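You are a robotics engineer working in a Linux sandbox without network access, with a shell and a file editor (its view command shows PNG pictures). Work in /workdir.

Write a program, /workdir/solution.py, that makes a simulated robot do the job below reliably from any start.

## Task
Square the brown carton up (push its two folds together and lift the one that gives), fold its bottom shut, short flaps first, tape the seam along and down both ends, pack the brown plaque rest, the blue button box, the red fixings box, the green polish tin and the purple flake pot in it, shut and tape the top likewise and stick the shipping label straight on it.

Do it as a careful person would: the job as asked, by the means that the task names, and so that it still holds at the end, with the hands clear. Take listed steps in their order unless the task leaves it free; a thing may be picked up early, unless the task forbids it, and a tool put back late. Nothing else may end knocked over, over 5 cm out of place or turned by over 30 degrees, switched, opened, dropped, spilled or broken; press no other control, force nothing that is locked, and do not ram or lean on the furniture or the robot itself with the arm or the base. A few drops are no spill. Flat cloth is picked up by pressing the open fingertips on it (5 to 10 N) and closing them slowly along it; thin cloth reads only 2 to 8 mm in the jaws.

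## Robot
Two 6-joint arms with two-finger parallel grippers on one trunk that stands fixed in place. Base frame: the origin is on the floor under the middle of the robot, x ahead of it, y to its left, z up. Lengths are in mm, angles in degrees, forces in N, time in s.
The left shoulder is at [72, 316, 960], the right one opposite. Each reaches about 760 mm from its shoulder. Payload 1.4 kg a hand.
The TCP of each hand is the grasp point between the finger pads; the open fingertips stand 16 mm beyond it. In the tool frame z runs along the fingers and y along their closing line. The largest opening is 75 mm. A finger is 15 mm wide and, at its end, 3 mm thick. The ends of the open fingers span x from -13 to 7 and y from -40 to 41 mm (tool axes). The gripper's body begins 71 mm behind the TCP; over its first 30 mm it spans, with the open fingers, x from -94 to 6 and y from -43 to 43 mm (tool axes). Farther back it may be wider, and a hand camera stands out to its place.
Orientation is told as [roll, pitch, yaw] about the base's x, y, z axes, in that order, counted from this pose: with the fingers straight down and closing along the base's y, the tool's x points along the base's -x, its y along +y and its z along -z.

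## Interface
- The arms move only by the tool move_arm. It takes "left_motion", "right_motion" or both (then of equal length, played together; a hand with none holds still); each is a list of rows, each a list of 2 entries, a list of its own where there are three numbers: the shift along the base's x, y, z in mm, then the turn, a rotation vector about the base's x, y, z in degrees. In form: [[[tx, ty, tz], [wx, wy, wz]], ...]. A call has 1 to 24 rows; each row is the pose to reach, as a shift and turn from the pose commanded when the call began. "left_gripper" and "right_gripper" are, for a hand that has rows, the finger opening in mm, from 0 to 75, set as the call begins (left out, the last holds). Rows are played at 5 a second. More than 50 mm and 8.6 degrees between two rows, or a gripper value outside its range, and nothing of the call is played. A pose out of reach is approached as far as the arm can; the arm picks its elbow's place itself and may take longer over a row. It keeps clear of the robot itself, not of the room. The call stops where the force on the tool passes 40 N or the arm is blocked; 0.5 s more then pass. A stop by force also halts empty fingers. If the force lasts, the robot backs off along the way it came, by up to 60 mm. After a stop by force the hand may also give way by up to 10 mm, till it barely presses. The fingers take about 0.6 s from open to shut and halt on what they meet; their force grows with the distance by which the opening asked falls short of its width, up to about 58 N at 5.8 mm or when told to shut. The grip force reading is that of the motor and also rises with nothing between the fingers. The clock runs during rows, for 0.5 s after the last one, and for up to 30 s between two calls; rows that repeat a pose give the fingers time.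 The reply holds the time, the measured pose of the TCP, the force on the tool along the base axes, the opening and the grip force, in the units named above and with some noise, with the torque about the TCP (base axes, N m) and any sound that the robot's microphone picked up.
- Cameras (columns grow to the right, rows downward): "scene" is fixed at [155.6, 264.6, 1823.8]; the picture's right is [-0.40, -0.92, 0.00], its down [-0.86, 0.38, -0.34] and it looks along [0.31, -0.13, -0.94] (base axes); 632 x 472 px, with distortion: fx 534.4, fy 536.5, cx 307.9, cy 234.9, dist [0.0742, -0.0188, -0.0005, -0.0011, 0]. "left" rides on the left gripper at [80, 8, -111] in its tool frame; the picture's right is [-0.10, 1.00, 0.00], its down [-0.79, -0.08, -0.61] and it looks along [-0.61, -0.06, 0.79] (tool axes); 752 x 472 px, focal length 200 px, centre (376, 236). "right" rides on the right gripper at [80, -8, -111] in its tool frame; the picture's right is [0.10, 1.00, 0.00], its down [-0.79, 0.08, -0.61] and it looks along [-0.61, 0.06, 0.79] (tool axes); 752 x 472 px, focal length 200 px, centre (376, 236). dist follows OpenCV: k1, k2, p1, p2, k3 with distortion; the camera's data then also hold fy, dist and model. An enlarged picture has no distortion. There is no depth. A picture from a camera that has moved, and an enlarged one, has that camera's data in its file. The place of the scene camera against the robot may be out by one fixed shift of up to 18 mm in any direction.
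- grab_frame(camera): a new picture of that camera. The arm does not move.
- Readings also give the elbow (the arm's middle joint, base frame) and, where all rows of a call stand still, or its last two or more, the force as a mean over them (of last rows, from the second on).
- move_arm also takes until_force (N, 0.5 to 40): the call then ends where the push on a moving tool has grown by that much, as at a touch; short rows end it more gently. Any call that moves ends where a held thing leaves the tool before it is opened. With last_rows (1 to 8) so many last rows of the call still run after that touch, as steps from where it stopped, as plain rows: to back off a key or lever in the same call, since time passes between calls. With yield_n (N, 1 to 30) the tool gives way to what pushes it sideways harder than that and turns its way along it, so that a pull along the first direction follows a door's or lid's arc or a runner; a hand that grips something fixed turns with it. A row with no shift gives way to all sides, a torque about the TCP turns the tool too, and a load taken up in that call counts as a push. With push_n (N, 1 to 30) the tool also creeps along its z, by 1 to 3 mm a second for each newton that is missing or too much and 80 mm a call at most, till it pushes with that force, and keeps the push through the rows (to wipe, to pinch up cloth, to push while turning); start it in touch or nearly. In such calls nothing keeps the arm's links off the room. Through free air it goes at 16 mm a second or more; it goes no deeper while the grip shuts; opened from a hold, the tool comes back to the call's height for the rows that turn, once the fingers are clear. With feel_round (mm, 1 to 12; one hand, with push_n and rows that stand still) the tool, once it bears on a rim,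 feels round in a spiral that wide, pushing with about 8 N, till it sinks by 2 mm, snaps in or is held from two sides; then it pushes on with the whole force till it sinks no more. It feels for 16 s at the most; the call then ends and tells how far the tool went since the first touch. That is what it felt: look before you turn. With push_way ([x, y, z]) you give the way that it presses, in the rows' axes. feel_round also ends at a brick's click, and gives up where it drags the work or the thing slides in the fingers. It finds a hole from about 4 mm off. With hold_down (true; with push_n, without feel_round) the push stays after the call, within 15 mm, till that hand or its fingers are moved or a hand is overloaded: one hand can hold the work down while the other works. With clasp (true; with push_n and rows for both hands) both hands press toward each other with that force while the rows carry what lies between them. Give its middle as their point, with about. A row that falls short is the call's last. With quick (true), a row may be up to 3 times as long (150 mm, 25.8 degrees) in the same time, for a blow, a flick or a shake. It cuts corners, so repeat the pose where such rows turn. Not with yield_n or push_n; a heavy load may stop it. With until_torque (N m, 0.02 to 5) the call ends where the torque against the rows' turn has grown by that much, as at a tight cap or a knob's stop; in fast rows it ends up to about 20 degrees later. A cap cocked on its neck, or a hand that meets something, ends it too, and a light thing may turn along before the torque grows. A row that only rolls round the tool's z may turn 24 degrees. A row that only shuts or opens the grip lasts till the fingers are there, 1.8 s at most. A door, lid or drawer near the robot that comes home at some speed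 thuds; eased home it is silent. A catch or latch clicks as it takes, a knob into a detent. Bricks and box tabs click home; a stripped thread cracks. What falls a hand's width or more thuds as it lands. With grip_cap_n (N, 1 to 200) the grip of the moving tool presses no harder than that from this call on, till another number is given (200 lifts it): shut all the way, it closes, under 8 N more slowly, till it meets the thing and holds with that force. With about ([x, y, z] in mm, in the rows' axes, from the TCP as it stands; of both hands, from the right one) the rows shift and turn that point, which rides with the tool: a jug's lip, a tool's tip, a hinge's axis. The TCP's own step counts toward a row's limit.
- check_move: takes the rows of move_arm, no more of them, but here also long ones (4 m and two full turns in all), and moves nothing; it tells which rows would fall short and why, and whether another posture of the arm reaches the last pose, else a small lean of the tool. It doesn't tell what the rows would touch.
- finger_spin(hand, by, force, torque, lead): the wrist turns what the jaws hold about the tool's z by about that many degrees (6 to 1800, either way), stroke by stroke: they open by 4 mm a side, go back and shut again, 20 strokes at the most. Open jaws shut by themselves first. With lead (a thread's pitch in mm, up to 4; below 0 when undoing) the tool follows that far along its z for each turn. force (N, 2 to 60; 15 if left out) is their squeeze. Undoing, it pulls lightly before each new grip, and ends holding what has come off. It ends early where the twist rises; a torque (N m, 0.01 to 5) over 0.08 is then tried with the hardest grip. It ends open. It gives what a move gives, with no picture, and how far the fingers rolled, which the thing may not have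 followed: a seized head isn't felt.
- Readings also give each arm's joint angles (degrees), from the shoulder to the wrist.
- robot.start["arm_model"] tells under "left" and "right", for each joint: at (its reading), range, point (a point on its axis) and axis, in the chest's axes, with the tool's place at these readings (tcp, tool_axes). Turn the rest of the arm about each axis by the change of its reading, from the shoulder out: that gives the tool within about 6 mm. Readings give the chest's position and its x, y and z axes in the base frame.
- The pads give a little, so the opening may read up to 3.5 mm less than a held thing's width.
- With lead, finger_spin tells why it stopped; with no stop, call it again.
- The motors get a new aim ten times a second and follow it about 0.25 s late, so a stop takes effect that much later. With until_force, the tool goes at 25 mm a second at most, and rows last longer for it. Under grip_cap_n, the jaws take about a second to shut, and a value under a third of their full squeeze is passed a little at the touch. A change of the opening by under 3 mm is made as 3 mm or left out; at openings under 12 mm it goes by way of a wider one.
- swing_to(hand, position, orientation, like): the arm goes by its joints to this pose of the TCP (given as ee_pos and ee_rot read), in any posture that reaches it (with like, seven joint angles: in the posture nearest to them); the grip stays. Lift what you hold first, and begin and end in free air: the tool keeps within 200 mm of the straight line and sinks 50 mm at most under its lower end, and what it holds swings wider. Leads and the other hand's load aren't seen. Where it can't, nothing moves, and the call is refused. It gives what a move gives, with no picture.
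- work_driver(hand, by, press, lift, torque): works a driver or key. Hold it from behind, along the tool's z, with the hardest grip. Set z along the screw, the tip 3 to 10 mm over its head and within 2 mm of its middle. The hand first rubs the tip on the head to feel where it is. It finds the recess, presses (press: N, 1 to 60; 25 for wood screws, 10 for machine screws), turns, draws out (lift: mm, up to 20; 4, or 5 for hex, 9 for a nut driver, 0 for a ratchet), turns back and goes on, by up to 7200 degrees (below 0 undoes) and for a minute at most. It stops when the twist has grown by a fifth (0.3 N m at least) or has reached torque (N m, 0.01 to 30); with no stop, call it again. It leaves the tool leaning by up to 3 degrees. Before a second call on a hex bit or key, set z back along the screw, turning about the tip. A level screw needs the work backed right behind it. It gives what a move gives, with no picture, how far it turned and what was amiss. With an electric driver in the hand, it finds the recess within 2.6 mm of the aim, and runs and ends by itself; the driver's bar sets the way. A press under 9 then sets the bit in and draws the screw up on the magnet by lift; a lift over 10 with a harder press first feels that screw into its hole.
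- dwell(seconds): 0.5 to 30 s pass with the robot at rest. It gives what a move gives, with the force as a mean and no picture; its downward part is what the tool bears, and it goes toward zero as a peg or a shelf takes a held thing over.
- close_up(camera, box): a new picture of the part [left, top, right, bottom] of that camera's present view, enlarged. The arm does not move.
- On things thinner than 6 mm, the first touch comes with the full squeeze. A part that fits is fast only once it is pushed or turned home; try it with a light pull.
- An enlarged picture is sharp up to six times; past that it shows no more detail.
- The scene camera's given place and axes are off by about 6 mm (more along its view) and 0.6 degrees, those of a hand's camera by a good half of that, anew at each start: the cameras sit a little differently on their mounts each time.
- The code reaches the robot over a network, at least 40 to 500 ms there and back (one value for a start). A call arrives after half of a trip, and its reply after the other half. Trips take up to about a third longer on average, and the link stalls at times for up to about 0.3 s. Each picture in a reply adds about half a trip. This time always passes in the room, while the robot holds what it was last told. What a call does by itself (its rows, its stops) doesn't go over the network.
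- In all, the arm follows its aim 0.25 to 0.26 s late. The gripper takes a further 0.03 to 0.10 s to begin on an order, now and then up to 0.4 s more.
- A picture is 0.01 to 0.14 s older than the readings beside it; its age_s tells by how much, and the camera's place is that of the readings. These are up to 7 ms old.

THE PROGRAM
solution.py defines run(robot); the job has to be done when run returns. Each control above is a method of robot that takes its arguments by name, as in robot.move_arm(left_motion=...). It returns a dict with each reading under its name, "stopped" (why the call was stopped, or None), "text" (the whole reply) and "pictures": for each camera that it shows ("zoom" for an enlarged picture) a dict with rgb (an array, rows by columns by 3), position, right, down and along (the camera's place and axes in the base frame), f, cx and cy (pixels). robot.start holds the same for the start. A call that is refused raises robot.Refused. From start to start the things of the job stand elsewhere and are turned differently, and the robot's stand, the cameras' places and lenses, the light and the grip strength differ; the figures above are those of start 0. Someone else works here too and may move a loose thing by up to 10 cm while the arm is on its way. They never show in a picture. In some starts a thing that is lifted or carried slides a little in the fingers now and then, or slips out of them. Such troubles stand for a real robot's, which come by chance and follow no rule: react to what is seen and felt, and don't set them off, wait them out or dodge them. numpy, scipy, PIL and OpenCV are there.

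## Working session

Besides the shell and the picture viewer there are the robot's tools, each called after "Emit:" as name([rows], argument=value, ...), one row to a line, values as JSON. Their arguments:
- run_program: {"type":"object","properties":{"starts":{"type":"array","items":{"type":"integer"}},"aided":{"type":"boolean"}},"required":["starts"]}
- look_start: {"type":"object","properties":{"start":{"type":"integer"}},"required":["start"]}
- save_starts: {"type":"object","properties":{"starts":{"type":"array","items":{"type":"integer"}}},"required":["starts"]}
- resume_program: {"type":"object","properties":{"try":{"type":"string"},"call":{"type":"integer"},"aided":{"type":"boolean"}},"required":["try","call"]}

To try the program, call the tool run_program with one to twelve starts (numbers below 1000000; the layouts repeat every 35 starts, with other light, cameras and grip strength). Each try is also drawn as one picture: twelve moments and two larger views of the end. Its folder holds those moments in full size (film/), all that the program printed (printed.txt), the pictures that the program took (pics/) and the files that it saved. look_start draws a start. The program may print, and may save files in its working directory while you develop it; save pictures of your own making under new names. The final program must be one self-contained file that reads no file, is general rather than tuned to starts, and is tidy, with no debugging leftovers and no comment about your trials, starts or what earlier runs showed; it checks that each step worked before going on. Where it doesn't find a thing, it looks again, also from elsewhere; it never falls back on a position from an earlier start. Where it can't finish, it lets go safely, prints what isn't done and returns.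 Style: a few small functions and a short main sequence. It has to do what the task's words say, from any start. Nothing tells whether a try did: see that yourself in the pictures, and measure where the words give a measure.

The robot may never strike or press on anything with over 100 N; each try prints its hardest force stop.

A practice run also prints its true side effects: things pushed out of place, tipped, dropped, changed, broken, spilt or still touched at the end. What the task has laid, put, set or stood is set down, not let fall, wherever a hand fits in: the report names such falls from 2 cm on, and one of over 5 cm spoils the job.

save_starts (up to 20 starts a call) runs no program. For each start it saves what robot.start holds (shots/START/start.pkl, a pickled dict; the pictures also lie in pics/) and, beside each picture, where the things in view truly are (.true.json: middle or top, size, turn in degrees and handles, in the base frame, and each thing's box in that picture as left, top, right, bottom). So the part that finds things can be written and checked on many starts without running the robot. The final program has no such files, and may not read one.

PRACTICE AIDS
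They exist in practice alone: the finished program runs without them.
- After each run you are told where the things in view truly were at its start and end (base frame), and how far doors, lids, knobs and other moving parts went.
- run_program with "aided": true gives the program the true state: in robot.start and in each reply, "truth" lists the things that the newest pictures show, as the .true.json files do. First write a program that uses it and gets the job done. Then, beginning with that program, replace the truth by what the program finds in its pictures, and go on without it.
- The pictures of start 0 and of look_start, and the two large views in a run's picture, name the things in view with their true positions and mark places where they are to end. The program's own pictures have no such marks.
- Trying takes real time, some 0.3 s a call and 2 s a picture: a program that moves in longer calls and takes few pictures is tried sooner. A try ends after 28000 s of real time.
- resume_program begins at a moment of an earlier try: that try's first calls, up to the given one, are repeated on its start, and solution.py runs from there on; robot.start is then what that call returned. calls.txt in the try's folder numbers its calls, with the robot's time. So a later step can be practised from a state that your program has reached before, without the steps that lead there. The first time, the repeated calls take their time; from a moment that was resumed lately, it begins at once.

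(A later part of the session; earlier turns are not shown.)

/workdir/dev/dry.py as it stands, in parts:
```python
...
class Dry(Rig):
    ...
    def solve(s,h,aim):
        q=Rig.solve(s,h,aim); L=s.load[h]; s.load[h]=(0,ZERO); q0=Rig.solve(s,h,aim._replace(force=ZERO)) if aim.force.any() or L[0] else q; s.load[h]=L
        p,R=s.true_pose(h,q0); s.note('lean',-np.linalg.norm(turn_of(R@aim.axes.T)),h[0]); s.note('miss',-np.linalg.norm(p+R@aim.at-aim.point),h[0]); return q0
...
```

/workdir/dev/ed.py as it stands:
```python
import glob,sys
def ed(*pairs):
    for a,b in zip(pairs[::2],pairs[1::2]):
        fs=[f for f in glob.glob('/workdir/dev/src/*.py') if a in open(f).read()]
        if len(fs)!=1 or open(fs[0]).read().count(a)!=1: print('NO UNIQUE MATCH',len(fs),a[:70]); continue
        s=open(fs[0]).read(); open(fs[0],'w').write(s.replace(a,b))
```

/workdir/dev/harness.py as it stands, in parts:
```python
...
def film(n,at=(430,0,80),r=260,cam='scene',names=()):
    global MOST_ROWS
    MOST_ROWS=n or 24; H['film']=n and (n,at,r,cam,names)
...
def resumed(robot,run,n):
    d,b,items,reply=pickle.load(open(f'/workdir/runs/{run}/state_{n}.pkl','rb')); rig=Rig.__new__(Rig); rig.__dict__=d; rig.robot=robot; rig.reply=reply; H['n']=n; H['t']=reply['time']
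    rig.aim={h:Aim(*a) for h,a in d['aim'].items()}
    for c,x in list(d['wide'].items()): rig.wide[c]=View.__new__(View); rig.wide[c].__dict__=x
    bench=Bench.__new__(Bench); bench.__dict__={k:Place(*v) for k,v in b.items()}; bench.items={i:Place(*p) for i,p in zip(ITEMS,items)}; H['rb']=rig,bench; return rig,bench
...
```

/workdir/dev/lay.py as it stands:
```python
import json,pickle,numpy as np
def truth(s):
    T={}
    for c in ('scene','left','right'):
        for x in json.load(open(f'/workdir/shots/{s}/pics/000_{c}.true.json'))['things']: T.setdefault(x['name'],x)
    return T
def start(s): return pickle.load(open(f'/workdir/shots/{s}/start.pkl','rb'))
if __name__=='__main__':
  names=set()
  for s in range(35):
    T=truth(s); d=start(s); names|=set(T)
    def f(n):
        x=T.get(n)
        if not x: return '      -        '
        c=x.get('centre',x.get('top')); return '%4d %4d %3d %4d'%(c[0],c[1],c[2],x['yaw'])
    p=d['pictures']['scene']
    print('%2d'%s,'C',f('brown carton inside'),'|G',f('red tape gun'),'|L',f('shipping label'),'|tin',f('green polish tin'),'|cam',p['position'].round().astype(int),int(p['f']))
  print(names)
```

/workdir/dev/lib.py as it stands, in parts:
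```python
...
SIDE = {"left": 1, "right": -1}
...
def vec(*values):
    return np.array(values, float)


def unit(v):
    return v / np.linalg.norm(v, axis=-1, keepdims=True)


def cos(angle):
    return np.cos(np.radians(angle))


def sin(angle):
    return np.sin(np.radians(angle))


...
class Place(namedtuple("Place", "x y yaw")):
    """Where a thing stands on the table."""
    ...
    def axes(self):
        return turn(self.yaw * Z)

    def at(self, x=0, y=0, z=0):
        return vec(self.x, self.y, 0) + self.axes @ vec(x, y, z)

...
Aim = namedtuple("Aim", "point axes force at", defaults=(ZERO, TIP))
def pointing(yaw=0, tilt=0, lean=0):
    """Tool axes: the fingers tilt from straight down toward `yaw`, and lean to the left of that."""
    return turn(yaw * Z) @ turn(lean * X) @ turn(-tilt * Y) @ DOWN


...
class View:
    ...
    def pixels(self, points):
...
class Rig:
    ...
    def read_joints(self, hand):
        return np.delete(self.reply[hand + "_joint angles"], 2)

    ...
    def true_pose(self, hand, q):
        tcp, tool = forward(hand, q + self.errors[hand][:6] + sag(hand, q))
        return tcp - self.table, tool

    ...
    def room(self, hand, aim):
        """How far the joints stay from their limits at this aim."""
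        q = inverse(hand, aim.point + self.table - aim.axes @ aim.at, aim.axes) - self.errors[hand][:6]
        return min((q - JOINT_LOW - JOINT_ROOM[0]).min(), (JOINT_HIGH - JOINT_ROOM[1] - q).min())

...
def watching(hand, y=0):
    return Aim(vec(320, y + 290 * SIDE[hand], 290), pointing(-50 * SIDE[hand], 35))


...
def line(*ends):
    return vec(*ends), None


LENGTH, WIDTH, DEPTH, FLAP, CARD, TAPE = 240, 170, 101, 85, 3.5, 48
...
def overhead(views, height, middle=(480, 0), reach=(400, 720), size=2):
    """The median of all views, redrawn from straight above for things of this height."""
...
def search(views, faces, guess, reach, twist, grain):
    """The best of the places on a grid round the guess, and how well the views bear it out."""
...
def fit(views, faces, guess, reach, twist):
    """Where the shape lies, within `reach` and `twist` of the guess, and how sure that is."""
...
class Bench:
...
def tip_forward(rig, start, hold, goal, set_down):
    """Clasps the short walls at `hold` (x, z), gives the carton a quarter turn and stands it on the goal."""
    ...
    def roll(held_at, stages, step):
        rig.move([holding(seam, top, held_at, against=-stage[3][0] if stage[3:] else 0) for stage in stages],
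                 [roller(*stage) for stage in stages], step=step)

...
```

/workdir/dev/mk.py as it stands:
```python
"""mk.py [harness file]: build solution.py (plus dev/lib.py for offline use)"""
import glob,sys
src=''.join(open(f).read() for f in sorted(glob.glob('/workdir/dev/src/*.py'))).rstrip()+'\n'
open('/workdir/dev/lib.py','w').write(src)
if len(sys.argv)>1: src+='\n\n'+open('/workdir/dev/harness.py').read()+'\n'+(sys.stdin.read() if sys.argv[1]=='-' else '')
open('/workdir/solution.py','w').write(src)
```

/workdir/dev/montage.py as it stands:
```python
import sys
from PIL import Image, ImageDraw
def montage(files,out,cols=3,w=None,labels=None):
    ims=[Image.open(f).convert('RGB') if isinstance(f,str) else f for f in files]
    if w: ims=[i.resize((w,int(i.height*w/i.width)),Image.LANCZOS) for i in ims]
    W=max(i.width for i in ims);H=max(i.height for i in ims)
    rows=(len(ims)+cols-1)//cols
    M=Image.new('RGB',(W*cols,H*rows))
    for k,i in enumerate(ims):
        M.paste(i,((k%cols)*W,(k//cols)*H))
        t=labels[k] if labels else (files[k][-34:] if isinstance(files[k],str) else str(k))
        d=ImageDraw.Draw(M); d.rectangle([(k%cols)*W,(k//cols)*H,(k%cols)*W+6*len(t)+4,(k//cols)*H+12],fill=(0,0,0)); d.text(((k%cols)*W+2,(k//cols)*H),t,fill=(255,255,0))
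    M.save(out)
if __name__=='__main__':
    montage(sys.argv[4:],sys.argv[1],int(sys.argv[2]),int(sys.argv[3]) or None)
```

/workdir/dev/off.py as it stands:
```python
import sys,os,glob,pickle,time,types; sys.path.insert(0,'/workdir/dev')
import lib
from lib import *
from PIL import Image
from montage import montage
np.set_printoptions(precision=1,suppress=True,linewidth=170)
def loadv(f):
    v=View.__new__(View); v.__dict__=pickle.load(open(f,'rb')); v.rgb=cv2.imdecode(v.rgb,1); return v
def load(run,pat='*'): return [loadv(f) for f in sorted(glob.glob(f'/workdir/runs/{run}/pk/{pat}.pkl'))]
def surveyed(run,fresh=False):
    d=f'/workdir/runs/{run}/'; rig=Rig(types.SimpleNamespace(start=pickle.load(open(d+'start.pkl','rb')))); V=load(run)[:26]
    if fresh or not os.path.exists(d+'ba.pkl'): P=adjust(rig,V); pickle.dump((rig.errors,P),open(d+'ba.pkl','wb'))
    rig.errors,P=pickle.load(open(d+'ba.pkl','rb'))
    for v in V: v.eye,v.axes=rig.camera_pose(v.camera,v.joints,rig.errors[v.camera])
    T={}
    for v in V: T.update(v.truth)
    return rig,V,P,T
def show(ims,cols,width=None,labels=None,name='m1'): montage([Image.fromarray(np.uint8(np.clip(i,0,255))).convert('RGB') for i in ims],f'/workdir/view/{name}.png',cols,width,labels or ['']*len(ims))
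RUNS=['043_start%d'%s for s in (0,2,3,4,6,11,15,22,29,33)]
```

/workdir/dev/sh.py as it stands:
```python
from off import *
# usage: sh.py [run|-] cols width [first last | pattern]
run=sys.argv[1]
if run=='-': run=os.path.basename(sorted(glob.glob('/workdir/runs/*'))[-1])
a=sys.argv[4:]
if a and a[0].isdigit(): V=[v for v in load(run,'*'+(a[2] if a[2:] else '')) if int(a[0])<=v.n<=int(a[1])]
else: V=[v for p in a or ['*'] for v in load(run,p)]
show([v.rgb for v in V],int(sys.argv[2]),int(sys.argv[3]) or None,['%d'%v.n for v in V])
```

View /workdir/view/m1.png

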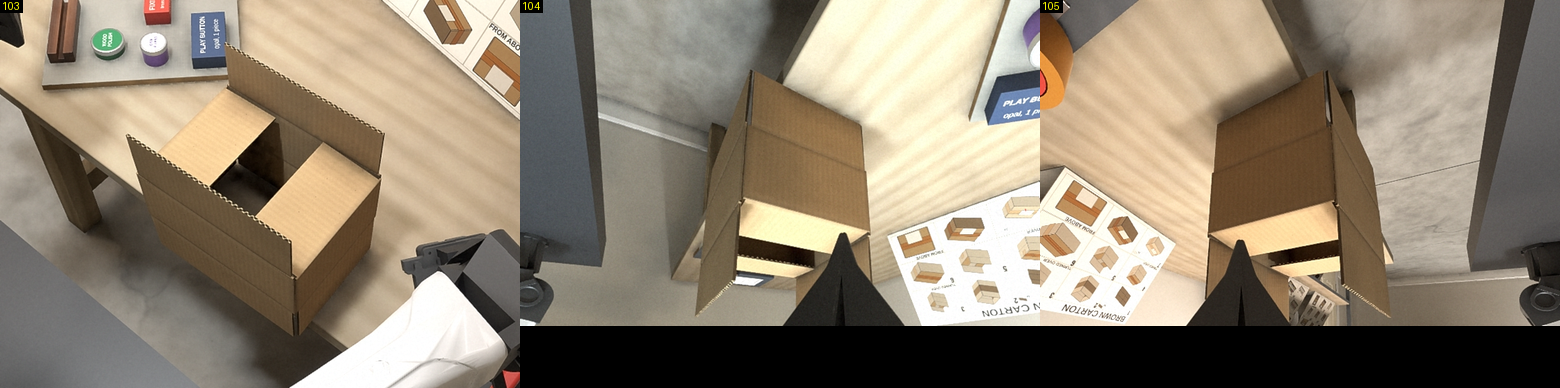

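```bash
cd /workdir/dev; python mk.py - <<'E'
def main(robot):
    rig,bench=resumed(robot,'057_start4',77)
    _s=snap
    def sn(rig,*a,**k):
        print('   tool',*['%s q%s err%s'%(h[0],rig.read_joints(h).round().astype(int),np.degrees(np.arccos(abs(rig.true_pose(h,rig.read_joints(h))[1][1]))).round()) for h in SIDE]); return _s(rig,*a,**k)
    globals()['snap']=sn
    _b=Rig.both; n=[0]
    def both(s,*a,**k):
        n[0]+=1
        if n[0]==2: film(2,(420,30,140),260)
        _b(s,*a,**k)
    Rig.both=both
    tip_forward(rig, bench.carton, vec(0,138), bench.turning, vec(50,136))
E
```

```text
(no output)
```

Emit:
resume_program(try="057_start4", call=77, aided=true)

```text
start 4: the program ran to its end; ended at 245 s after 39 calls; force stops 0; side effects: none; picture: runs/058_start4/film.png
truly, at the start (base frame, mm): brown plaque rest middle [735.0, 409.0, 767.0], turned -91.0 degrees; brown carton inside top [400.0, 126.0, 828.0], turned -94.0 degrees; blue button box middle [496.0, 458.0, 769.0], turned -91.0 degrees; red fixings box middle [580.0, 372.0, 770.0], turned -91.0 degrees; green polish tin middle [661.0, 450.0, 766.0], turned -91.0 degrees; purple flake pot middle [585.0, 477.0, 774.0], turned -91.0 degrees; shipping label middle [456.0, -414.0, 830.0], turned -88.0 degrees; brown carton back bottom flap middle [340.0, -41.0, 752.0], turned to 0.0 degrees (shut 90.0, open 0.0); brown carton back wall middle [434.0, -47.0, 752.0], turned to 178.0 degrees (shut 90.0, open 0.0); brown carton front bottom flap middle [351.0, 129.0, 742.0], turned to 0.0 degrees (shut 90.0, open 0.0); brown carton left bottom flap middle [357.0, 164.0, 749.0], turned to 0.0 degrees (shut 90.0, open 0.0); brown carton back top flap middle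 [528.0, -53.0, 752.0], turned to 0.0 degrees (shut 90.0, open 0.0); brown carton left wall middle [447.0, 158.0, 749.0], turned to 2.0 degrees (shut 90.0, open 0.0); brown carton front top flap middle [538.0, 117.0, 742.0], turned to 0.0 degrees (shut 90.0, open 0.0); red tape gun middle [494.0, -255.0, 784.0], turned 2.0 degrees; brown carton left top flap middle [537.0, 152.0, 749.0], turned to 0.0 degrees (shut 90.0, open 0.0)
truly, at the end (base frame, mm): brown carton middle [373.0, 74.0, 876.0], turned -67.0 degrees; brown plaque rest middle [735.0, 409.0, 767.0], turned -91.0 degrees; brown carton inside top [452.0, 108.0, 921.0], turned -67.0 degrees; blue button box middle [496.0, 458.0, 769.0], turned -91.0 degrees; red fixings box middle [580.0, 372.0, 770.0], turned -91.0 degrees; green polish tin middle [661.0, 450.0, 766.0], turned -91.0 degrees; purple flake pot middle [585.0, 477.0, 774.0], turned -91.0 degrees; shipping label middle [456.0, -414.0, 830.0], turned -88.0 degrees; brown carton right bottom flap middle [507.0, -45.0, 966.0], turned to 0.0 degrees (shut 90.0, open 0.0); brown carton left bottom flap middle [412.0, 179.0, 966.0], turned to 0.0 degrees (shut 90.0, open 0.0); brown carton left wall middle [412.0, 179.0, 876.0], turned to 61.2 degrees (shut 90.0, open 0.0); brown carton right wall middle [507.0, -45.0, 876.0], turned to 61.2 degrees (shut 90.0, open 0.0); brown carton left top flap middle [412.0, 178.0, 787.0], turned to 1.2 degrees (shut 90.0, open 0.0); brown carton right top flap middle [507.0, -45.0, 787.0], turned to -0.0 degrees (shut 90.0, open 0.0); brown carton front bottom flap middle [373.0, 74.0, 970.0], turned to 0.1 degrees (shut 90.0, open 0.0); brown carton back bottom flap middle [546.0, 60.0, 970.0], turned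 to 0.0 degrees (shut 90.0, open 0.0)
truly, parts that move: brown carton back bottom flap turns from 90 (shut) to 0 (open) degrees: 0 at the start, 0 to 0 on the way, 0 at the end; brown carton back wall turns from 90 (shut) to 0 (open) degrees: 178 at the start, 45 to 178 on the way, 118.8 at the end; brown carton front bottom flap turns from 90 (shut) to 0 (open) degrees: 0 at the start, 0 to 0.1 on the way, 0.1 at the end; brown carton left bottom flap turns from 90 (shut) to 0 (open) degrees: 0 at the start, 0 to 0 on the way, 0 at the end; brown carton back top flap turns from 90 (shut) to 0 (open) degrees: 0 at the start, 0 to 0 on the way, 0 at the end; brown carton left wall turns from 90 (shut) to 0 (open) degrees: 2 at the start, 2 to 135 on the way, 61.2 at the end; brown carton front top flap turns from 90 (shut) to 0 (open) degrees: 0 at the start, 0 to 0.2 on the way, 0.2 at the end; brown carton left top flap turns from 90 (shut) to 0 (open) degrees: 0 at the start, 0 to 2.1 on the way, 1.2 at the end
```

```bash
cd /workdir; ./L . | cut -c1-170 | head -42
```

```text
## 058_start4
    . 78 t211 tip_forward:840 l [404 150 144] e[-4  1 -2] F[1 0 2] w44 r [ 387 -136  143] e[-3  2 -3] F[ 0 -1  2] w44
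    . 79 t212 tip_forward:841 l [408 132 133] e[ 2  3 -5] F[0 1 2] w44 r [ 394 -120  134] e[ 3 -3 -4] F[-1  0  2] w44
   tool l q[ -3  34 147 -67  32  88] err[54. 89. 36.] r q[  3  34 156 -82  46  96] err[47. 89. 43.]
   snap 80  true [403   7 828] yaw -92 tilt 0 lt1 rw90
    . 81 t214 tip_forward:841 l [405 127 136] e[-1 -3 -2] F[ 1 13 -1] w44 r [ 392 -116  135] e[ 1  2 -3] F[ -2 -12   3] w44
   tool l q[ -2  34 147 -67  32  88] err[55. 88. 35.] r q[  4  34 156 -82  46  96] err[48. 89. 42.]
   snap 82  true [404   7 828] yaw -92 tilt 0 lt1 rw89
    . 83 t215 tip_forward:841 l [405 127 136] e[-1 -3 -2] F[ 0 12 -2] w44 r [ 392 -116  135] e[ 2  1 -3] F[ -1 -13   3] w44
   tool l q[ -2  34 147 -67  32  88] err[55. 88. 35.] r q[  4  34 156 -82  46  96] err[48. 89. 42.]
   snap 84  true [405   7 828] yaw -91 tilt 0 lt1 rw89
    . 85 t217 tip_forward:842 l [408 127 178] e[-52 -60  12] F[ 1 10 -3] w44 r [ 394 -116  180] e[-66 -56  14] F[  1 -10  -2] w44
   tool l q[ -2  23 147 -57  32  88] err[55. 88. 35.] r q[  4  20 157 -71  46  96] err[48. 89. 42.]
   snap 86  true [405   8 869] yaw -92 tilt 1 lt1 rw88
    . 87 t219 tip_forward:842 l [420 167 191] e[-40 -19  25] F[ 1 10 -4] w44 r [402 -76 202] e[-58 -15  36] F[ 0 -9 -3] w44
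   tool l q[ -9  14 142 -29  32  82] err[50. 88. 40.] r q[ 11  13 148 -49  48 100] err[52. 90. 38.]
   snap 88  true [404  46 884] yaw -92 tilt 10 lt1 rw88
    . 89 t221 tip_forward:842 l [428 187 199] e[-32   0  33] F[-2 11  0] w44 r [421 -55 210] e[-39   5  44] F[ -2 -12   1] w44
   tool l q[-12  13 132  -3  31  77] err[49. 89. 41.] r q[ 14  12 138 -29  49 104] err[52. 90. 38.]
   snap 90  true [410  66 897] yaw -89 tilt 20 lt1 rw88
    . 91 t223 tip_forward:842 l [442 183 203] e[-18  -3  37] F[-3 11 -1] w44 r [445 -58 201] e[-15   2  35] F[ -2 -10  -1] w44
   tool l q[-11  19 119  18  32  76] err[51. 89. 39.] r q[ 12  16 126 -10  49 105] err[49. 90. 41.]
   snap 92  true [422  65 901] yaw -88 tilt 32 lt1 rw88
    . 93 t224 tip_forward:842 l [462 183 203] e[ 2 -4 37] F[-3  9  0] w44 r [466 -58 199] e[ 6  2 33] F[ -2 -10   0] w44
   tool l q[-10  26 105  35  34  76] err[52. 89. 38.] r q[ 11  22 114   7  47 106] err[49. 90. 41.]
   snap 94  true [434  65 905] yaw -87 tilt 43 lt1 rw88
    . 95 t226 tip_forward:842 l [461 183 190] e[ 1 -4 24] F[-2 10  0] w44 r [466 -58 189] e[ 6  2 23] F[ -2 -11   2] w44
   tool l q[-10  33  96  50  36  77] err[51. 89. 39.] r q[ 11  27 105  22  45 107] err[49. 90. 41.]
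   snap 96  true [429  65 901] yaw -88 tilt 56 lt1 rw87
    . 97 t228 tip_forward:842 l [461 183 176] e[ 1 -3 10] F[-4 11  0] w44 r [464 -58 177] e[ 4  3 11] F[ -3 -12   1] w44
   tool l q[-9 40 86 64 39 78] err[50. 89. 40.] r q[ 10  34  96  36  42 108] err[50. 90. 40.]
   snap 98  true [422  65 898] yaw -88 tilt 69 lt1 rw87
    . 99 t230 tip_forward:842 l [457 183 167] e[-3 -3  1] F[-5  9  1] w44 r [458 -59 160] e[-2  2 -6] F[ -3 -10  -1] w44
   tool l q[-9 48 76 80 40 79] err[51. 89. 39.] r q[ 10  42  86  54  41 108] err[48. 90. 42.]
   snap 100  true [417  65 895] yaw -89 tilt 82 lt1 rw87
    . 101 t232 tip_forward:842 l [456 180 163] e[-4 -7 -3] F[-4  3  0] w44 r [458 -54 160] e[-2  6 -6] F[-2 -4 -1] w44
   tool l q[-8 50 74 83 40 81] err[51. 89. 39.] r q[ 10  46  80  61  38 107] err[50. 90. 40.]
   snap 102  true [457  67 887] yaw -68 tilt 87 lt1 rw65
    . 103 t233 tip_forward:844 l [455 175 148] e[ -5 -11  12] F[-6  0  0] w44 r [456 -47 155] e[-4 13 19] F[-1 -3  1] w44
   tool l q[-8 54 73 83 39 81] err[52. 89. 38.] r q[ 11  48  81  59  34 107] err[53. 88. 37.]
   snap 104  true [459  67 879] yaw -67 tilt 89 lt1 rw61
    . 105 t235 tip_forward:844 l [457 177 139] e[ -3 -10   3] F[-4 -1  0] w44 r [457 -49 144] e[-3 12  8] F[-4  1  1] w44
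```

```bash
cd /workdir/dev; python sh.py - 3 520 '084*' '098*' '100*' '102*' '104*' '106*'
```

```text
(no output)
```

View /workdir/view/m1.png

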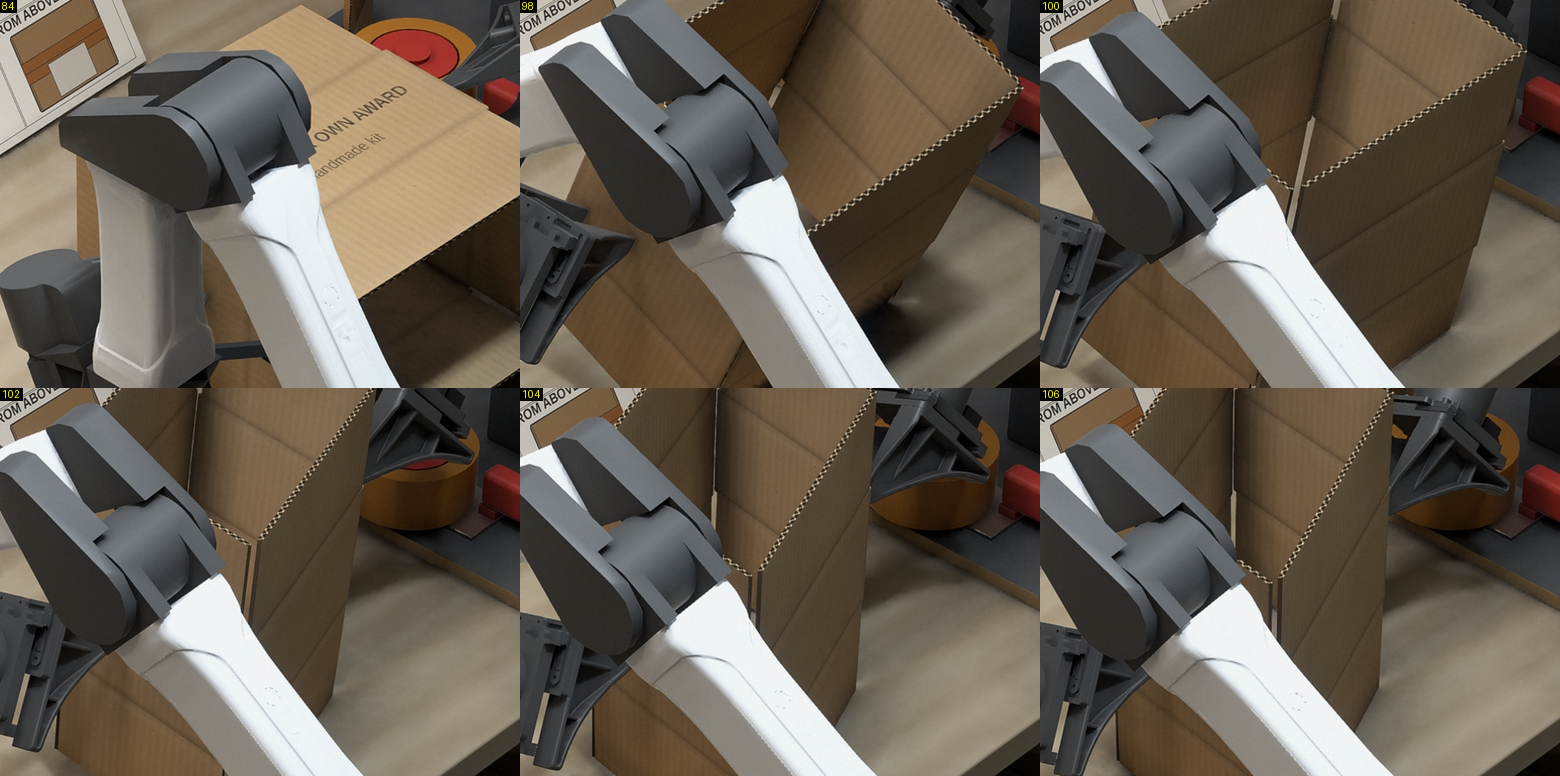

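```bash
cd /workdir/dev; python - <<'E'
from ed import ed
ed("force=8, away=0, spread=52","force=7, away=0, spread=60",
"np.clip(self.board.at(-170, 140)[0] + 18, 410, 440)","np.clip(self.board.at(-170, 140)[0] + 70, 420, 470)",
"Aim(vec(320, y + 290 * SIDE[hand], 290), pointing(-50 * SIDE[hand], 35))","Aim(vec(340, y + 270 * SIDE[hand], 390), pointing(-55 * SIDE[hand], 42))")
E
python mk.py; python dry.py turn1 upright; python dry.py 33 turn1 upright;  python dry.py 14 turn1 upright; python dry.py 11 turn1 upright; cat > g5.py <<'E'
from off import *
ims=[]
for r in RUNS:
    rig,V,P,T=surveyed(r); o=overhead(V,0)
    if r==RUNS[0]: print([(rig.room(h,watching(h,y)).round(),rig.solve(h,watching(h,y))) for h in SIDE for y in(-60,60)])
    p,s=fit([o],[line((0,-550,0),(0,550,0))],Place(290,0,0),110,6); print(r,vec(*p),s); im=o.rgb[200:].copy(); im[int((880-p.x)/2)-200,::6]=(255,0,0); ims.append(im)
show(ims,3,520)
E
python g5.py
```

```text
turn1      | gap(12): 6#16r:roll 6#13r:roll 6#31r:roll 6#25r:roll | lean(35): -15#14r -13#24r -11#33l -11#10l
upright    | gap(30): -6#28r:roll -6#13r:roll -6#16r:roll -6#31r:roll | lean(35): -33#11l -32#8l -30#27l -29#6l
33 _ l [340. 329. 390.] q [-24. -12.  83.  83.  50. -65.] lean -11 gap 198 r:plate pt19
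33 turn1 l [420. 243. 198.] q [-20.   7. 134.   4.  36.  69.] lean -10 gap 86 r:roll pt0
33 turn1 r [420. -64. 138.] q [  9.  40. 140. -73.  39.  96.] lean 0 gap 6 r:roll pt9
33 turn1 r [420. -64. 138.] q [  9.  40. 140. -73.  39.  96.] lean 0 gap 6 r:roll pt9
33 turn1 l [470. 221. 166.] q [-14.  52.  75.  83.  35.  76.] lean -6 gap 57 r:roll pt1
33 turn1 l [470. 221. 136.] q [-14.  58.  72.  83.  36.  74.] lean -5 gap 39 r:roll pt0
33 turn1 l [470. 221. 136.] q [-14.  58.  72.  83.  36.  74.] lean -4 gap 39 r:roll pt0
33 turn1 l [470. 221. 136.] q [-14.  58.  72.  83.  36.  74.] lean -4 gap 39 r:roll pt0
33 turn1 l [470. 231. 146.] q [-10.  49.  68.  83.  57.  84.] lean -6 gap 44 r:roll pt0
33 turn1 l [470. 276. 216.] q [-19.  40.  72.  83.  48.  73.] lean -9 gap 89 r:roll pt0
33 turn1 l [340. 329. 390.] q [-24. -12.  83.  83.  50. -65.] lean -11 gap 142 r:roller pt8
33 turn1 l [340. 329. 390.] q [-24. -12.  83.  83.  50. -65.] lean -11 gap 263 l:plate pt19
33 upright l [423.  96. 180.] q [ 12.  20. 102.  35.  56.  36.] lean -7 gap 140 r:roller pt8
33 upright r [483.  -3. 120.] q [18. 65. 44. 62. 35.  2.] lean -11 gap 57 l:plate pt21
33 upright r [483.  -3. 120.] q [18. 65. 44. 62. 35.  2.] lean -11 gap 57 l:plate pt21
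33 upright r [483.  -3. 120.] q [18. 65. 44. 62. 35.  2.] lean -11 gap 57 l:plate pt21
33 upright r [497. -17. 120.] q [16. 65. 44. 60. 35.  2.] lean -13 gap 46 l:plate pt21
33 upright r [518. -38. 180.] q [16. 55. 44. 62. 48.  5.] lean -20 gap 53 l:plate pt21
33 upright l [340. 329. 390.] q [-24. -12.  83.  83.  50. -65.] lean -11 gap 116 l:plate pt19
33 upright l [543. 182. 180.] q [  1.  53.  44.  71.  50. -13.] lean -24 gap 105 r:plate pt19
33 upright l [521. 161. 120.] q [  0.  64.  44.  73.  38. -17.] lean -22 gap 30 r:plate pt19
33 upright l [507. 147. 120.] q [  2.  64.  44.  76.  38. -18.] lean -18 gap 35 r:plate pt19
33 upright l [507. 147. 120.] q [  2.  64.  44.  76.  38. -18.] lean -16 gap 39 r:plate pt19
33 upright l [507. 147. 120.] q [  2.  64.  44.  76.  38. -18.] lean -16 gap 39 r:plate pt19
33 upright l [489. 162. 120.] q [  0.  65.  44.  83.  37. -20.] lean -11 gap 47 r:plate pt19
33 upright l [340. 329. 390.] q [-24. -12.  83.  83.  50. -65.] lean -11 gap 171 r:roll pt8
33 upright l [405. 281. 205.] q [-28.   8. 129.  18.  32.  57.] lean -10 gap 93 r:roll pt0
33 upright r [430. -26. 103.] q [ 13.  44. 107.  14.  31. 113.] lean -2 gap 4 r:roll pt11
33 upright r [430. -26. 103.] q [ 13.  44. 107.  14.  31. 113.] lean -1 gap 4 r:roll pt11
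33 upright l [340. 329. 390.] q [-24. -12.  83.  83.  50. -65.] lean -11 gap 106 r:roll pt8
33 upright l [379. 281. 198.] q [-30.   5. 134.  20.  31.  52.] lean -10 gap 86 r:roll pt0
33 upright r [470. -26.  96.] q [ 12.  50.  97.  16.  31. 113.] lean -1 gap -5 r:roll pt11
33 upright r [470. -26.  96.] q [ 12.  50.  97.  16.  31. 113.] lean 0 gap -5 r:roll pt11
33 upright r [470. -36. 106.] q [ 16.  43.  87.  42.  55. 109.] lean 0 gap 3 r:roll pt9
33 upright l [470. 276. 176.] q [-19.  47.  70.  83.  49.  70.] lean -4 gap 56 r:roll pt0
33 upright l [340. 329. 390.] q [-24. -12.  83.  83.  50. -65.] lean -11 gap 104 r:roll pt8
33 upright l [340. 329. 390.] q [-24. -12.  83.  83.  50. -65.] lean -11 gap 263 l:plate pt19
14 _ r [ 340. -365.  390.] q [-31. -11.  82.  83.  49. -71.] lean -15 gap 189 l:plate pt21
14 turn1 r [ 420. -278.  198.] q [-26.  11. 128.  14.  33.  59.] lean -14 gap 86 r:roll pt9
14 turn1 r [ 420. -218.  138.] q [-18.  35. 133. -31.  15.  64.] lean 0 gap 6 r:roll pt9
14 turn1 r [ 420. -218.  138.] q [-18.  35. 133. -31.  15.  64.] lean 0 gap 6 r:roll pt9
14 turn1 r [ 470. -190.  146.] q [-5. 50. 67. 83. 56. 88.] lean -4 gap 36 r:roll pt2
14 turn1 r [ 470. -235.  216.] q [-14.  40.  72.  83.  47.  77.] lean -5 gap 83 r:roll pt2
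14 turn1 r [ 340. -365.  390.] q [-31. -11.  82.  83.  49. -71.] lean -15 gap 140 r:roll pt0
14 turn1 r [ 340. -365.  390.] q [-31. -11.  82.  83.  49. -71.] lean -15 gap 267 r:plate pt21
14 upright r [ 467. -182.  180.] q [-0. 40. 69. 68. 50.  3.] lean -12 gap 158 r:roll pt12
14 upright r [ 472. -166.  120.] q [  0.  62.  49.  83.  38. -23.] lean -5 gap 71 l:plate pt21
14 upright r [ 483. -157.  120.] q [  2.  64.  45.  83.  39. -24.] lean -11 gap 58 l:plate pt21
14 upright r [ 483. -157.  120.] q [  2.  64.  45.  83.  39. -24.] lean -11 gap 58 l:plate pt21
14 upright r [ 483. -157.  120.] q [  2.  64.  45.  83.  39. -24.] lean -11 gap 58 l:plate pt21
14 upright r [ 497. -172.  120.] q [ -0.  64.  44.  81.  39. -24.] lean -15 gap 47 l:plate pt21
14 upright r [ 518. -193.  180.] q [  0.  53.  44.  78.  51. -18.] lean -19 gap 54 l:plate pt21
14 upright r [ 340. -365.  390.] q [-31. -11.  82.  83.  49. -71.] lean -15 gap 118 l:plate pt21
14 upright l [543.  28. 180.] q [16. 56. 44. 55. 48.  9.] lean -25 gap 104 r:plate pt19
14 upright l [521.   7. 120.] q [16. 66. 44. 51. 34.  9.] lean -22 gap 29 r:plate pt19
14 upright l [507.  -7. 120.] q [18. 66. 44. 53. 34.  9.] lean -17 gap 34 r:plate pt19
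14 upright l [507.  -7. 120.] q [18. 66. 44. 53. 34.  9.] lean -16 gap 38 r:plate pt19
14 upright l [507.  -7. 120.] q [18. 66. 44. 53. 34.  9.] lean -16 gap 38 r:plate pt19
14 upright l [489.   8. 120.] q [17. 66. 44. 61. 35.  7.] lean -10 gap 46 r:plate pt19
14 upright r [ 340. -365.  390.] q [-31. -11.  82.  83.  49. -71.] lean -15 gap 169 r:roll pt0
14 upright r [ 405. -240.  205.] q [-20.   3. 136.   6.  36.  68.] lean -14 gap 93 r:roll pt9
14 upright r [ 430. -180.  103.] q [-10.  50.  97.  55.  32.  72.] lean 0 gap 1 r:roll pt4
14 upright r [ 430. -180.  103.] q [-10.  50.  97.  55.  32.  72.] lean 0 gap 3 r:roll pt4
14 upright r [ 340. -365.  390.] q [-31. -11.  82.  83.  49. -71.] lean -15 gap 106 r:roll pt0
14 upright r [ 379. -240.  198.] q [-22.  -1. 142.   7.  35.  65.] lean -14 gap 91 r:roll pt9
14 upright r [ 470. -180.   96.] q [-9. 56. 84. 58. 31. 73.] lean 0 gap 2 r:roll pt11
14 upright r [ 470. -180.   96.] q [-9. 56. 84. 58. 31. 73.] lean 0 gap 2 r:roll pt11
14 upright r [ 470. -190.  106.] q [-5. 44. 86. 58. 55. 84.] lean 0 gap 8 r:roll pt9
14 upright r [ 340. -365.  390.] q [-31. -11.  82.  83.  49. -71.] lean -15 gap 103 r:roll pt0
14 upright r [ 340. -365.  390.] q [-31. -11.  82.  83.  49. -71.] lean -15 gap 267 r:plate pt21
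11 _ l [340. 270. 390.] q [-11. -10.  81.  83.  53. -55.] lean -4 gap 189 l:plate pt19
11 turn1 l [520. 155. 146.] q [-0. 58. 51. 83. 53. 96.] lean -8 gap 52 l:blue butt pt9
11 turn1 l [520. 200. 216.] q [-8. 49. 57. 83. 45. 85.] lean -7 gap 89 r:roll pt7
11 turn1 l [340. 270. 390.] q [-11. -10.  81.  83.  53. -55.] lean -4 gap 144 r:roll pt8
11 turn1 l [340. 270. 390.] q [-11. -10.  81.  83.  53. -55.] lean -4 gap 268 l:plate pt19
11 upright r [510. -79. 120.] q [ 9. 65. 44. 67. 35.  1.] lean -4 gap 96 r:roll pt11
11 upright r [522. -72. 120.] q [ 9. 65. 44. 62. 35.  1.] lean -12 gap 107 r:roll pt11
11 upright r [533. -63. 120.] q [10. 65. 44. 58. 35.  1.] lean -20 gap 103 l:plate pt21
11 upright r [533. -63. 120.] q [10. 65. 44. 58. 35.  1.] lean -20 gap 103 l:plate pt21
11 upright r [533. -63. 120.] q [10. 65. 44. 58. 35.  1.] lean -20 gap 103 l:plate pt21
11 upright r [547. -77. 120.] q [ 8. 65. 44. 56. 35.  1.] lean -22 gap 90 l:plate pt21
11 upright r [568. -98. 180.] q [ 9. 55. 44. 57. 48.  2.] lean -28 gap 94 l:plate pt20
11 upright l [340. 270. 390.] q [-11. -10.  81.  83.  53. -55.] lean -4 gap 142 l:plate pt19
11 upright l [593. 123. 180.] q [ 6. 55. 44. 53. 48.  2.] lean -33 gap 124 r:plate pt18
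11 upright l [571. 101. 120.] q [ 5. 65. 44. 51. 35.  3.] lean -31 gap 67 r:plate pt18
11 upright l [557.  87. 120.] q [ 7. 65. 44. 54. 35.  2.] lean -26 gap 73 r:plate pt18
11 upright l [557.  87. 120.] q [ 7. 65. 44. 54. 35.  2.] lean -24 gap 80 r:plate pt18
11 upright l [557.  87. 120.] q [ 7. 65. 44. 54. 35.  2.] lean -24 gap 80 r:plate pt18
11 upright l [539. 103. 120.] q [ 6. 65. 44. 61. 35.  1.] lean -19 gap 91 r:plate pt19
11 upright l [517. 114. 120.] q [ 5. 66. 44. 69. 35. -1.] lean -8 gap 108 r:handle pt8
11 upright l [340. 270. 390.] q [-11. -10.  81.  83.  53. -55.] lean -4 gap 193 r:roll pt8
11 upright l [340. 270. 390.] q [-11. -10.  81.  83.  53. -55.] lean -4 gap 123 r:roll pt8
11 upright l [340. 270. 390.] q [-11. -10.  81.  83.  53. -55.] lean -4 gap 107 r:roll pt8
11 upright l [340. 270. 390.] q [-11. -10.  81.  83.  53. -55.] lean -4 gap 268 l:plate pt19
[(np.float64(4.0), array([  5.3,  -8.6,  79. ,  79.2,  59.6, -44.2])), (np.float64(-18.0), array([-22.8, -11.3,  82.5,  82.8,  50.9, -67.5])), (np.float64(-20.0), array([-25.1, -12.7,  84.4,  82.8,  48.2, -67.3])), (np.float64(2.0), array([  3. ,  -8.5,  79.1,  81.2,  56.8, -45.1]))]
043_start0 [298.6  98.5   0.9] 2.07301144780751
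043_start2 [184.6 -63.6  -1.2] 0.5720468852334394
043_start3 [174.9  36.6  -1.6] 0.4722060395809943
043_start4 [292.3  -1.7  -0.5] 1.4530657922436376
043_start6 [359.3 -61.7  -1.1] 1.9539328325770335
043_start11 [394.8 109.8   0.1] 1.559938594490706
043_start15 [172.6  97.9  -3.2] 0.6688703891046033
043_start22 [230.4 102.7   0.2] 1.7869714672218064
043_start29 [290.   30.3   1.5] 1.5719486320328093
043_start33 [201.7 122.1  -0.3] 1.5024115587185005
```

View /workdir/view/m1.png

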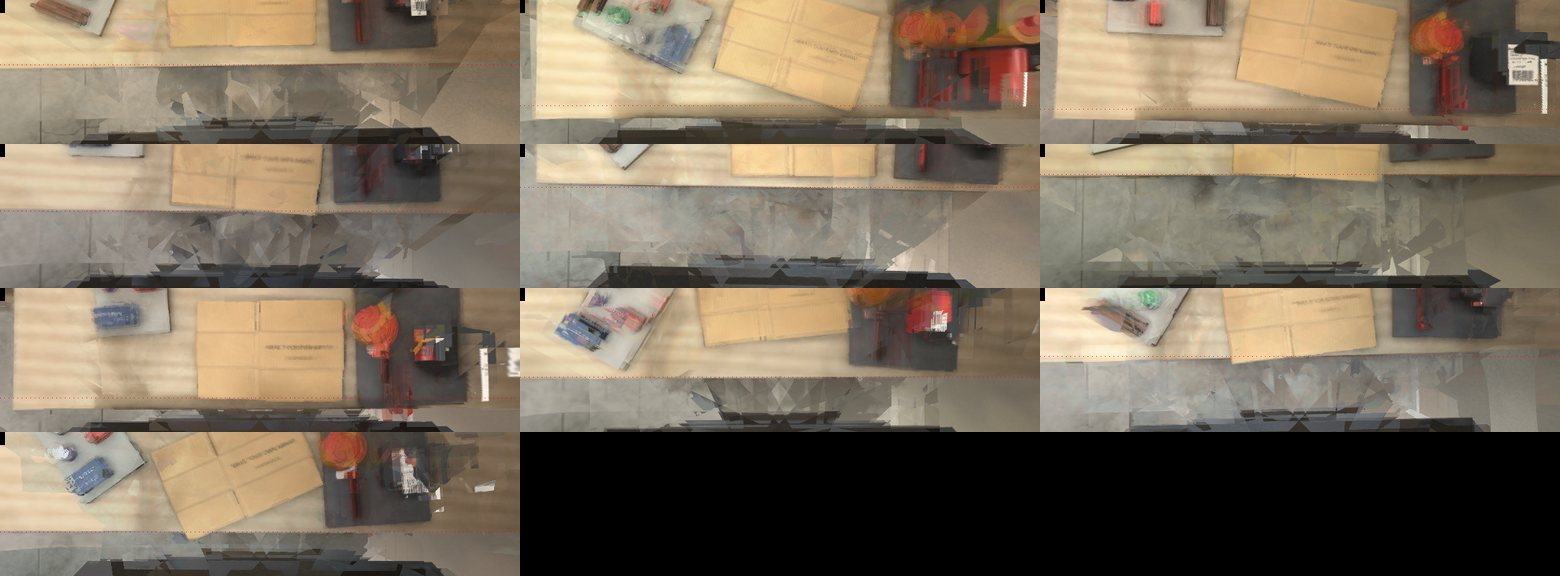

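```bash
cd /workdir/dev; python - <<'E'
from ed import ed
ed("""    sides = [(a, b - a) for corners, _ in faces for a, b in zip(corners, np.roll(corners, -1, 0))]
""","""    sides = {tuple(np.round(a + b, 2)): (a, b - a) for corners, _ in faces for a, b in zip(corners, np.roll(corners, -1, 0))}.values()
""")
E
python mk.py; cat > g6.py <<'E'
from off import *
from multiprocessing import Pool
def one(f):
    ns,shapes,guess,reach,twist,st,pl,sc,name=pickle.load(open(f,'rb'))
    if name!='carton' or not 1<len(shapes)<8: return
    d=os.path.dirname(f); V=[loadv(glob.glob(f'{d}/{n:03d}_*.pkl')[0]) for n in ns]; T={}
    for v in V: T.update(v.truth)
    return '%s %d was %s | '%(d.split('/')[-2],ns[-1],st)+' '.join('%s:%.2f'%(k,fit(V,s,Place(*pl),12,4)[1]) for k,s in shapes.items())+' | '+' '.join('%s%d'%(''.join(w[0] for w in n.split()[:2]),x['now']) for n,x in sorted(T.items()) if 'now' in x and abs(x['now'])>3 and 'flap' in n)
if __name__=='__main__':
    for r in Pool(2).map(one,sorted(glob.glob('/workdir/runs/%s/pk/*.fit'%sys.argv[1]))):
        if r: print(r)
E
time python g6.py '057*'
```

```text
057_start0 102 was True | False:0.40 True:0.79 | 
057_start0 117 was 85 | 0:0.70 50:0.67 85:0.73 | lb89 rb87
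057_start0 140 was 90 | 0:0.59 50:0.63 90:0.74 | bb90 fb89 ft-3 lb90 rb90
057_start0 167 was taped | 0:0.72 50:0.76 90:0.75 taped:0.93 | bb90 fb90 lb90 rb90
057_start0 197 was True | False:0.17 True:0.84 | fb90 lb90
057_start0 207 was True | False:0.38 True:0.81 | 
057_start11 80 was True | False:0.21 True:0.54 | 
057_start11 95 was 50 | 0:0.45 50:0.45 85:0.45 | lb87 rb87
057_start11 103 was 50 | 0:0.47 50:0.47 85:0.46 | lb93 rb93
057_start11 111 was 50 | 0:0.45 50:0.45 85:0.45 | lb88 rb87
057_start15 87 was True | False:0.16 True:0.78 | 
057_start15 95 was 0 | 0:0.64 50:0.59 85:0.63 | lb87 rb87
057_start15 103 was 85 | 0:0.67 50:0.63 85:0.67 | lb87 rb87
057_start15 126 was 90 | 0:0.55 50:0.57 90:0.75 | bb90 fb89 lb90 rb90
057_start15 153 was taped | 0:0.57 50:0.56 90:0.63 taped:0.82 | bb90 fb90 rb90
057_start15 183 was True | False:0.16 True:0.66 | 
057_start15 193 was True | False:0.13 True:0.62 | 
057_start33 80 was False | False:0.37 True:0.06 | 
057_start33 84 was True | False:0.24 True:0.30 | 
057_start33 88 was False | False:0.41 True:0.20 | 
057_start4 87 was False | False:0.38 True:0.15 | 
057_start4 91 was False | False:0.30 True:0.12 | 
057_start4 95 was False | False:0.32 True:0.25 | 
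057_start6 87 was False | False:1.06 True:0.27 | 
057_start6 97 was True | False:0.18 True:0.82 | 
057_start6 105 was 0 | 0:0.64 50:0.63 85:0.65 | lb87 rb86
057_start6 113 was 0 | 0:0.67 50:0.65 85:0.67 | lb87 rb88
057_start6 121 was 0 | 0:0.65 50:0.65 85:0.66 | lb87 rb88
real	0m20.339s
user	0m33.050s
sys	0m2.999s
```

```bash
cd /workdir/dev; cat > g7.py <<'E'
from off import *
from multiprocessing import Pool
def tips(floor,a): return [line(*[(x,s*(121-85*sin(a)),floor+DEPTH+2+85*cos(a)) for x in(-70,70)]) for s in(1,-1)]
def one(f):
    ns,shapes,guess,reach,twist,st,pl,sc,name=pickle.load(open(f,'rb'))
    if name!='carton' or 85 not in shapes: return
    d=os.path.dirname(f); V=[loadv(glob.glob(f'{d}/{n:03d}_*.pkl')[0]) for n in ns]; floor=shapes[0][0][0][0,2]-DEPTH
    return '%s %d was %s | '%(d.split('/')[-2],ns[-1],st)+' '.join('%s:%.2f'%(k,search(V,tips(floor,k),Place(*pl),4,0,1)[1]) for k in (0,25,50,70,85))
if __name__=='__main__':
    for r in Pool(2).map(one,sorted(glob.glob('/workdir/runs/%s/pk/*.fit'%sys.argv[1]))):
        if r: print(r)
E
time python g7.py '05[1-7]*'
```

```text
051_start29 95 was 85 | 0:0.05 25:-0.05 50:0.06 70:0.36 85:1.03
053_start29 276 was 85 | 0:0.23 25:-0.09 50:0.17 70:0.49 85:0.81
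055_start29 280 was 85 | 0:0.33 25:-0.06 50:0.42 70:0.19 85:1.56
057_start0 117 was 85 | 0:0.26 25:0.13 50:0.15 70:0.45 85:0.59
057_start11 95 was 50 | 0:-0.14 25:0.13 50:0.22 70:0.05 85:0.14
057_start11 103 was 50 | 0:-0.15 25:0.14 50:0.25 70:0.04 85:-0.13
057_start11 111 was 50 | 0:-0.13 25:0.20 50:0.15 70:0.06 85:0.14
057_start15 95 was 0 | 0:-0.13 25:0.50 50:-0.09 70:0.10 85:0.33
057_start15 103 was 85 | 0:-0.14 25:0.46 50:-0.08 70:0.11 85:0.50
057_start6 105 was 0 | 0:-0.02 25:-0.02 50:0.48 70:0.56 85:0.41
057_start6 113 was 0 | 0:-0.03 25:-0.01 50:0.44 70:0.46 85:0.45
057_start6 121 was 0 | 0:-0.03 25:-0.03 50:0.45 70:0.47 85:0.47
real	0m5.282s
user	0m7.731s
sys	0m1.133s
```

```bash
cd /workdir/dev; cat > g7.py <<'E'
from off import *
from multiprocessing import Pool
def st(floor,upper,drop,extra):
    short, long = (WIDTH + CARD) / 2 * X, (LENGTH + CARD) / 2 * Y
    ring = vec(short + long, long - short, -short - long, short - long) + (floor + DEPTH) * Z
    faces = []
    for a, b, fold,dz in zip(ring, np.roll(ring, -1, 0), upper * 2,(-drop,0)*2):
        a,b=a+dz*Z,b+dz*Z
        flap = FLAP * (np.cross(Z, unit(b - a)) * sin(fold) + Z * cos(fold))
        faces += [(vec(a, b, b + way, a + way), None) for way in (-a[2] * Z, flap)]
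        if dz or not drop: faces+=[line(a+flap+k*(b-a)*.02,b+flap) for k in range(1,extra+1)]
    return faces
def one(f):
    ns,shapes,guess,reach,twist,s,pl,sc,name=pickle.load(open(f,'rb'))
    if name!='carton' or 85 not in shapes: return
    d=os.path.dirname(f); V=[loadv(glob.glob(f'{d}/{n:03d}_*.pkl')[0]) for n in ns]; floor=shapes[0][0][0][0,2]-DEPTH
    if ns[-1]==95 and '15' in d:
        p=fit(V,st(floor,(87,0),0,0),Place(*pl),12,4)[0]; ims=[]
        for v in V:
            im=v.rgb.copy()
            for c,_ in st(floor,(87,0),0,0): cv2.polylines(im,[np.int32(v.pixels(c@p.axes.T+p.at())*16)],True,(0,255,0),1,cv2.LINE_AA,4)
            ims.append(im)
        show(ims,3,660)
    return '%s %d | '%(d.split('/')[-2],ns[-1])+' | '.join(' '.join('%.2f'%(fit(V,st(floor,(k,0),*o),Place(*pl),12,4)[1]) for k in (0,50,87)) for o in ((0,0),(3,0),(3,2)))
if __name__=='__main__':
    for r in Pool(2).map(one,sorted(glob.glob('/workdir/runs/%s/pk/*.fit'%sys.argv[1]))):
        if r: print(r)
E
time python g7.py '05[1-7]*'; python - <<'E'
from off import *
for r,p in (('057_start15','093*'),('057_start15','151*'),('055_start29','277*'),('055_start29','409*')):
  for v in load(r,p):
    for n,x in v.truth.items():
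        if 'flap' in n or 'wall' in n or n=='carton': print(r,p,n,x['centre'],x['size'],x.get('now'))
E
```

```text
051_start29 95 | 0.63 0.67 0.83 | 0.62 0.67 0.77 | 0.56 0.59 0.81
053_start29 276 | 0.71 0.71 0.86 | 0.77 0.82 0.91 | 0.66 0.70 0.93
055_start29 280 | 0.75 0.76 0.88 | 0.86 0.88 1.01 | 0.75 0.73 0.98
057_start0 117 | 0.70 0.67 0.79 | 0.72 0.70 0.80 | 0.66 0.61 0.81
057_start11 95 | 0.45 0.45 0.48 | 0.48 0.50 0.55 | 0.43 0.49 0.60
057_start11 103 | 0.47 0.47 0.47 | 0.51 0.53 0.53 | 0.46 0.52 0.49
057_start11 111 | 0.45 0.45 0.47 | 0.48 0.51 0.55 | 0.43 0.49 0.57
057_start15 95 | 0.64 0.59 0.70 | 0.74 0.73 0.87 | 0.66 0.70 0.92
057_start15 103 | 0.67 0.63 0.74 | 0.76 0.75 0.88 | 0.68 0.71 0.94
057_start6 105 | 0.64 0.63 0.70 | 0.73 0.72 0.83 | 0.65 0.68 0.88
057_start6 113 | 0.67 0.65 0.69 | 0.75 0.75 0.84 | 0.66 0.74 0.87
057_start6 121 | 0.65 0.65 0.69 | 0.74 0.73 0.82 | 0.65 0.72 0.84
057_start15 093* carton [327.0, 1.0, 876.0] [240.0, 101.0, 4.0] None
real	0m31.359s
user	0m49.889s
sys	0m4.030s
Traceback (most recent call last):
  File "<stdin>", line 5, in <module>
KeyError: 'size'
```

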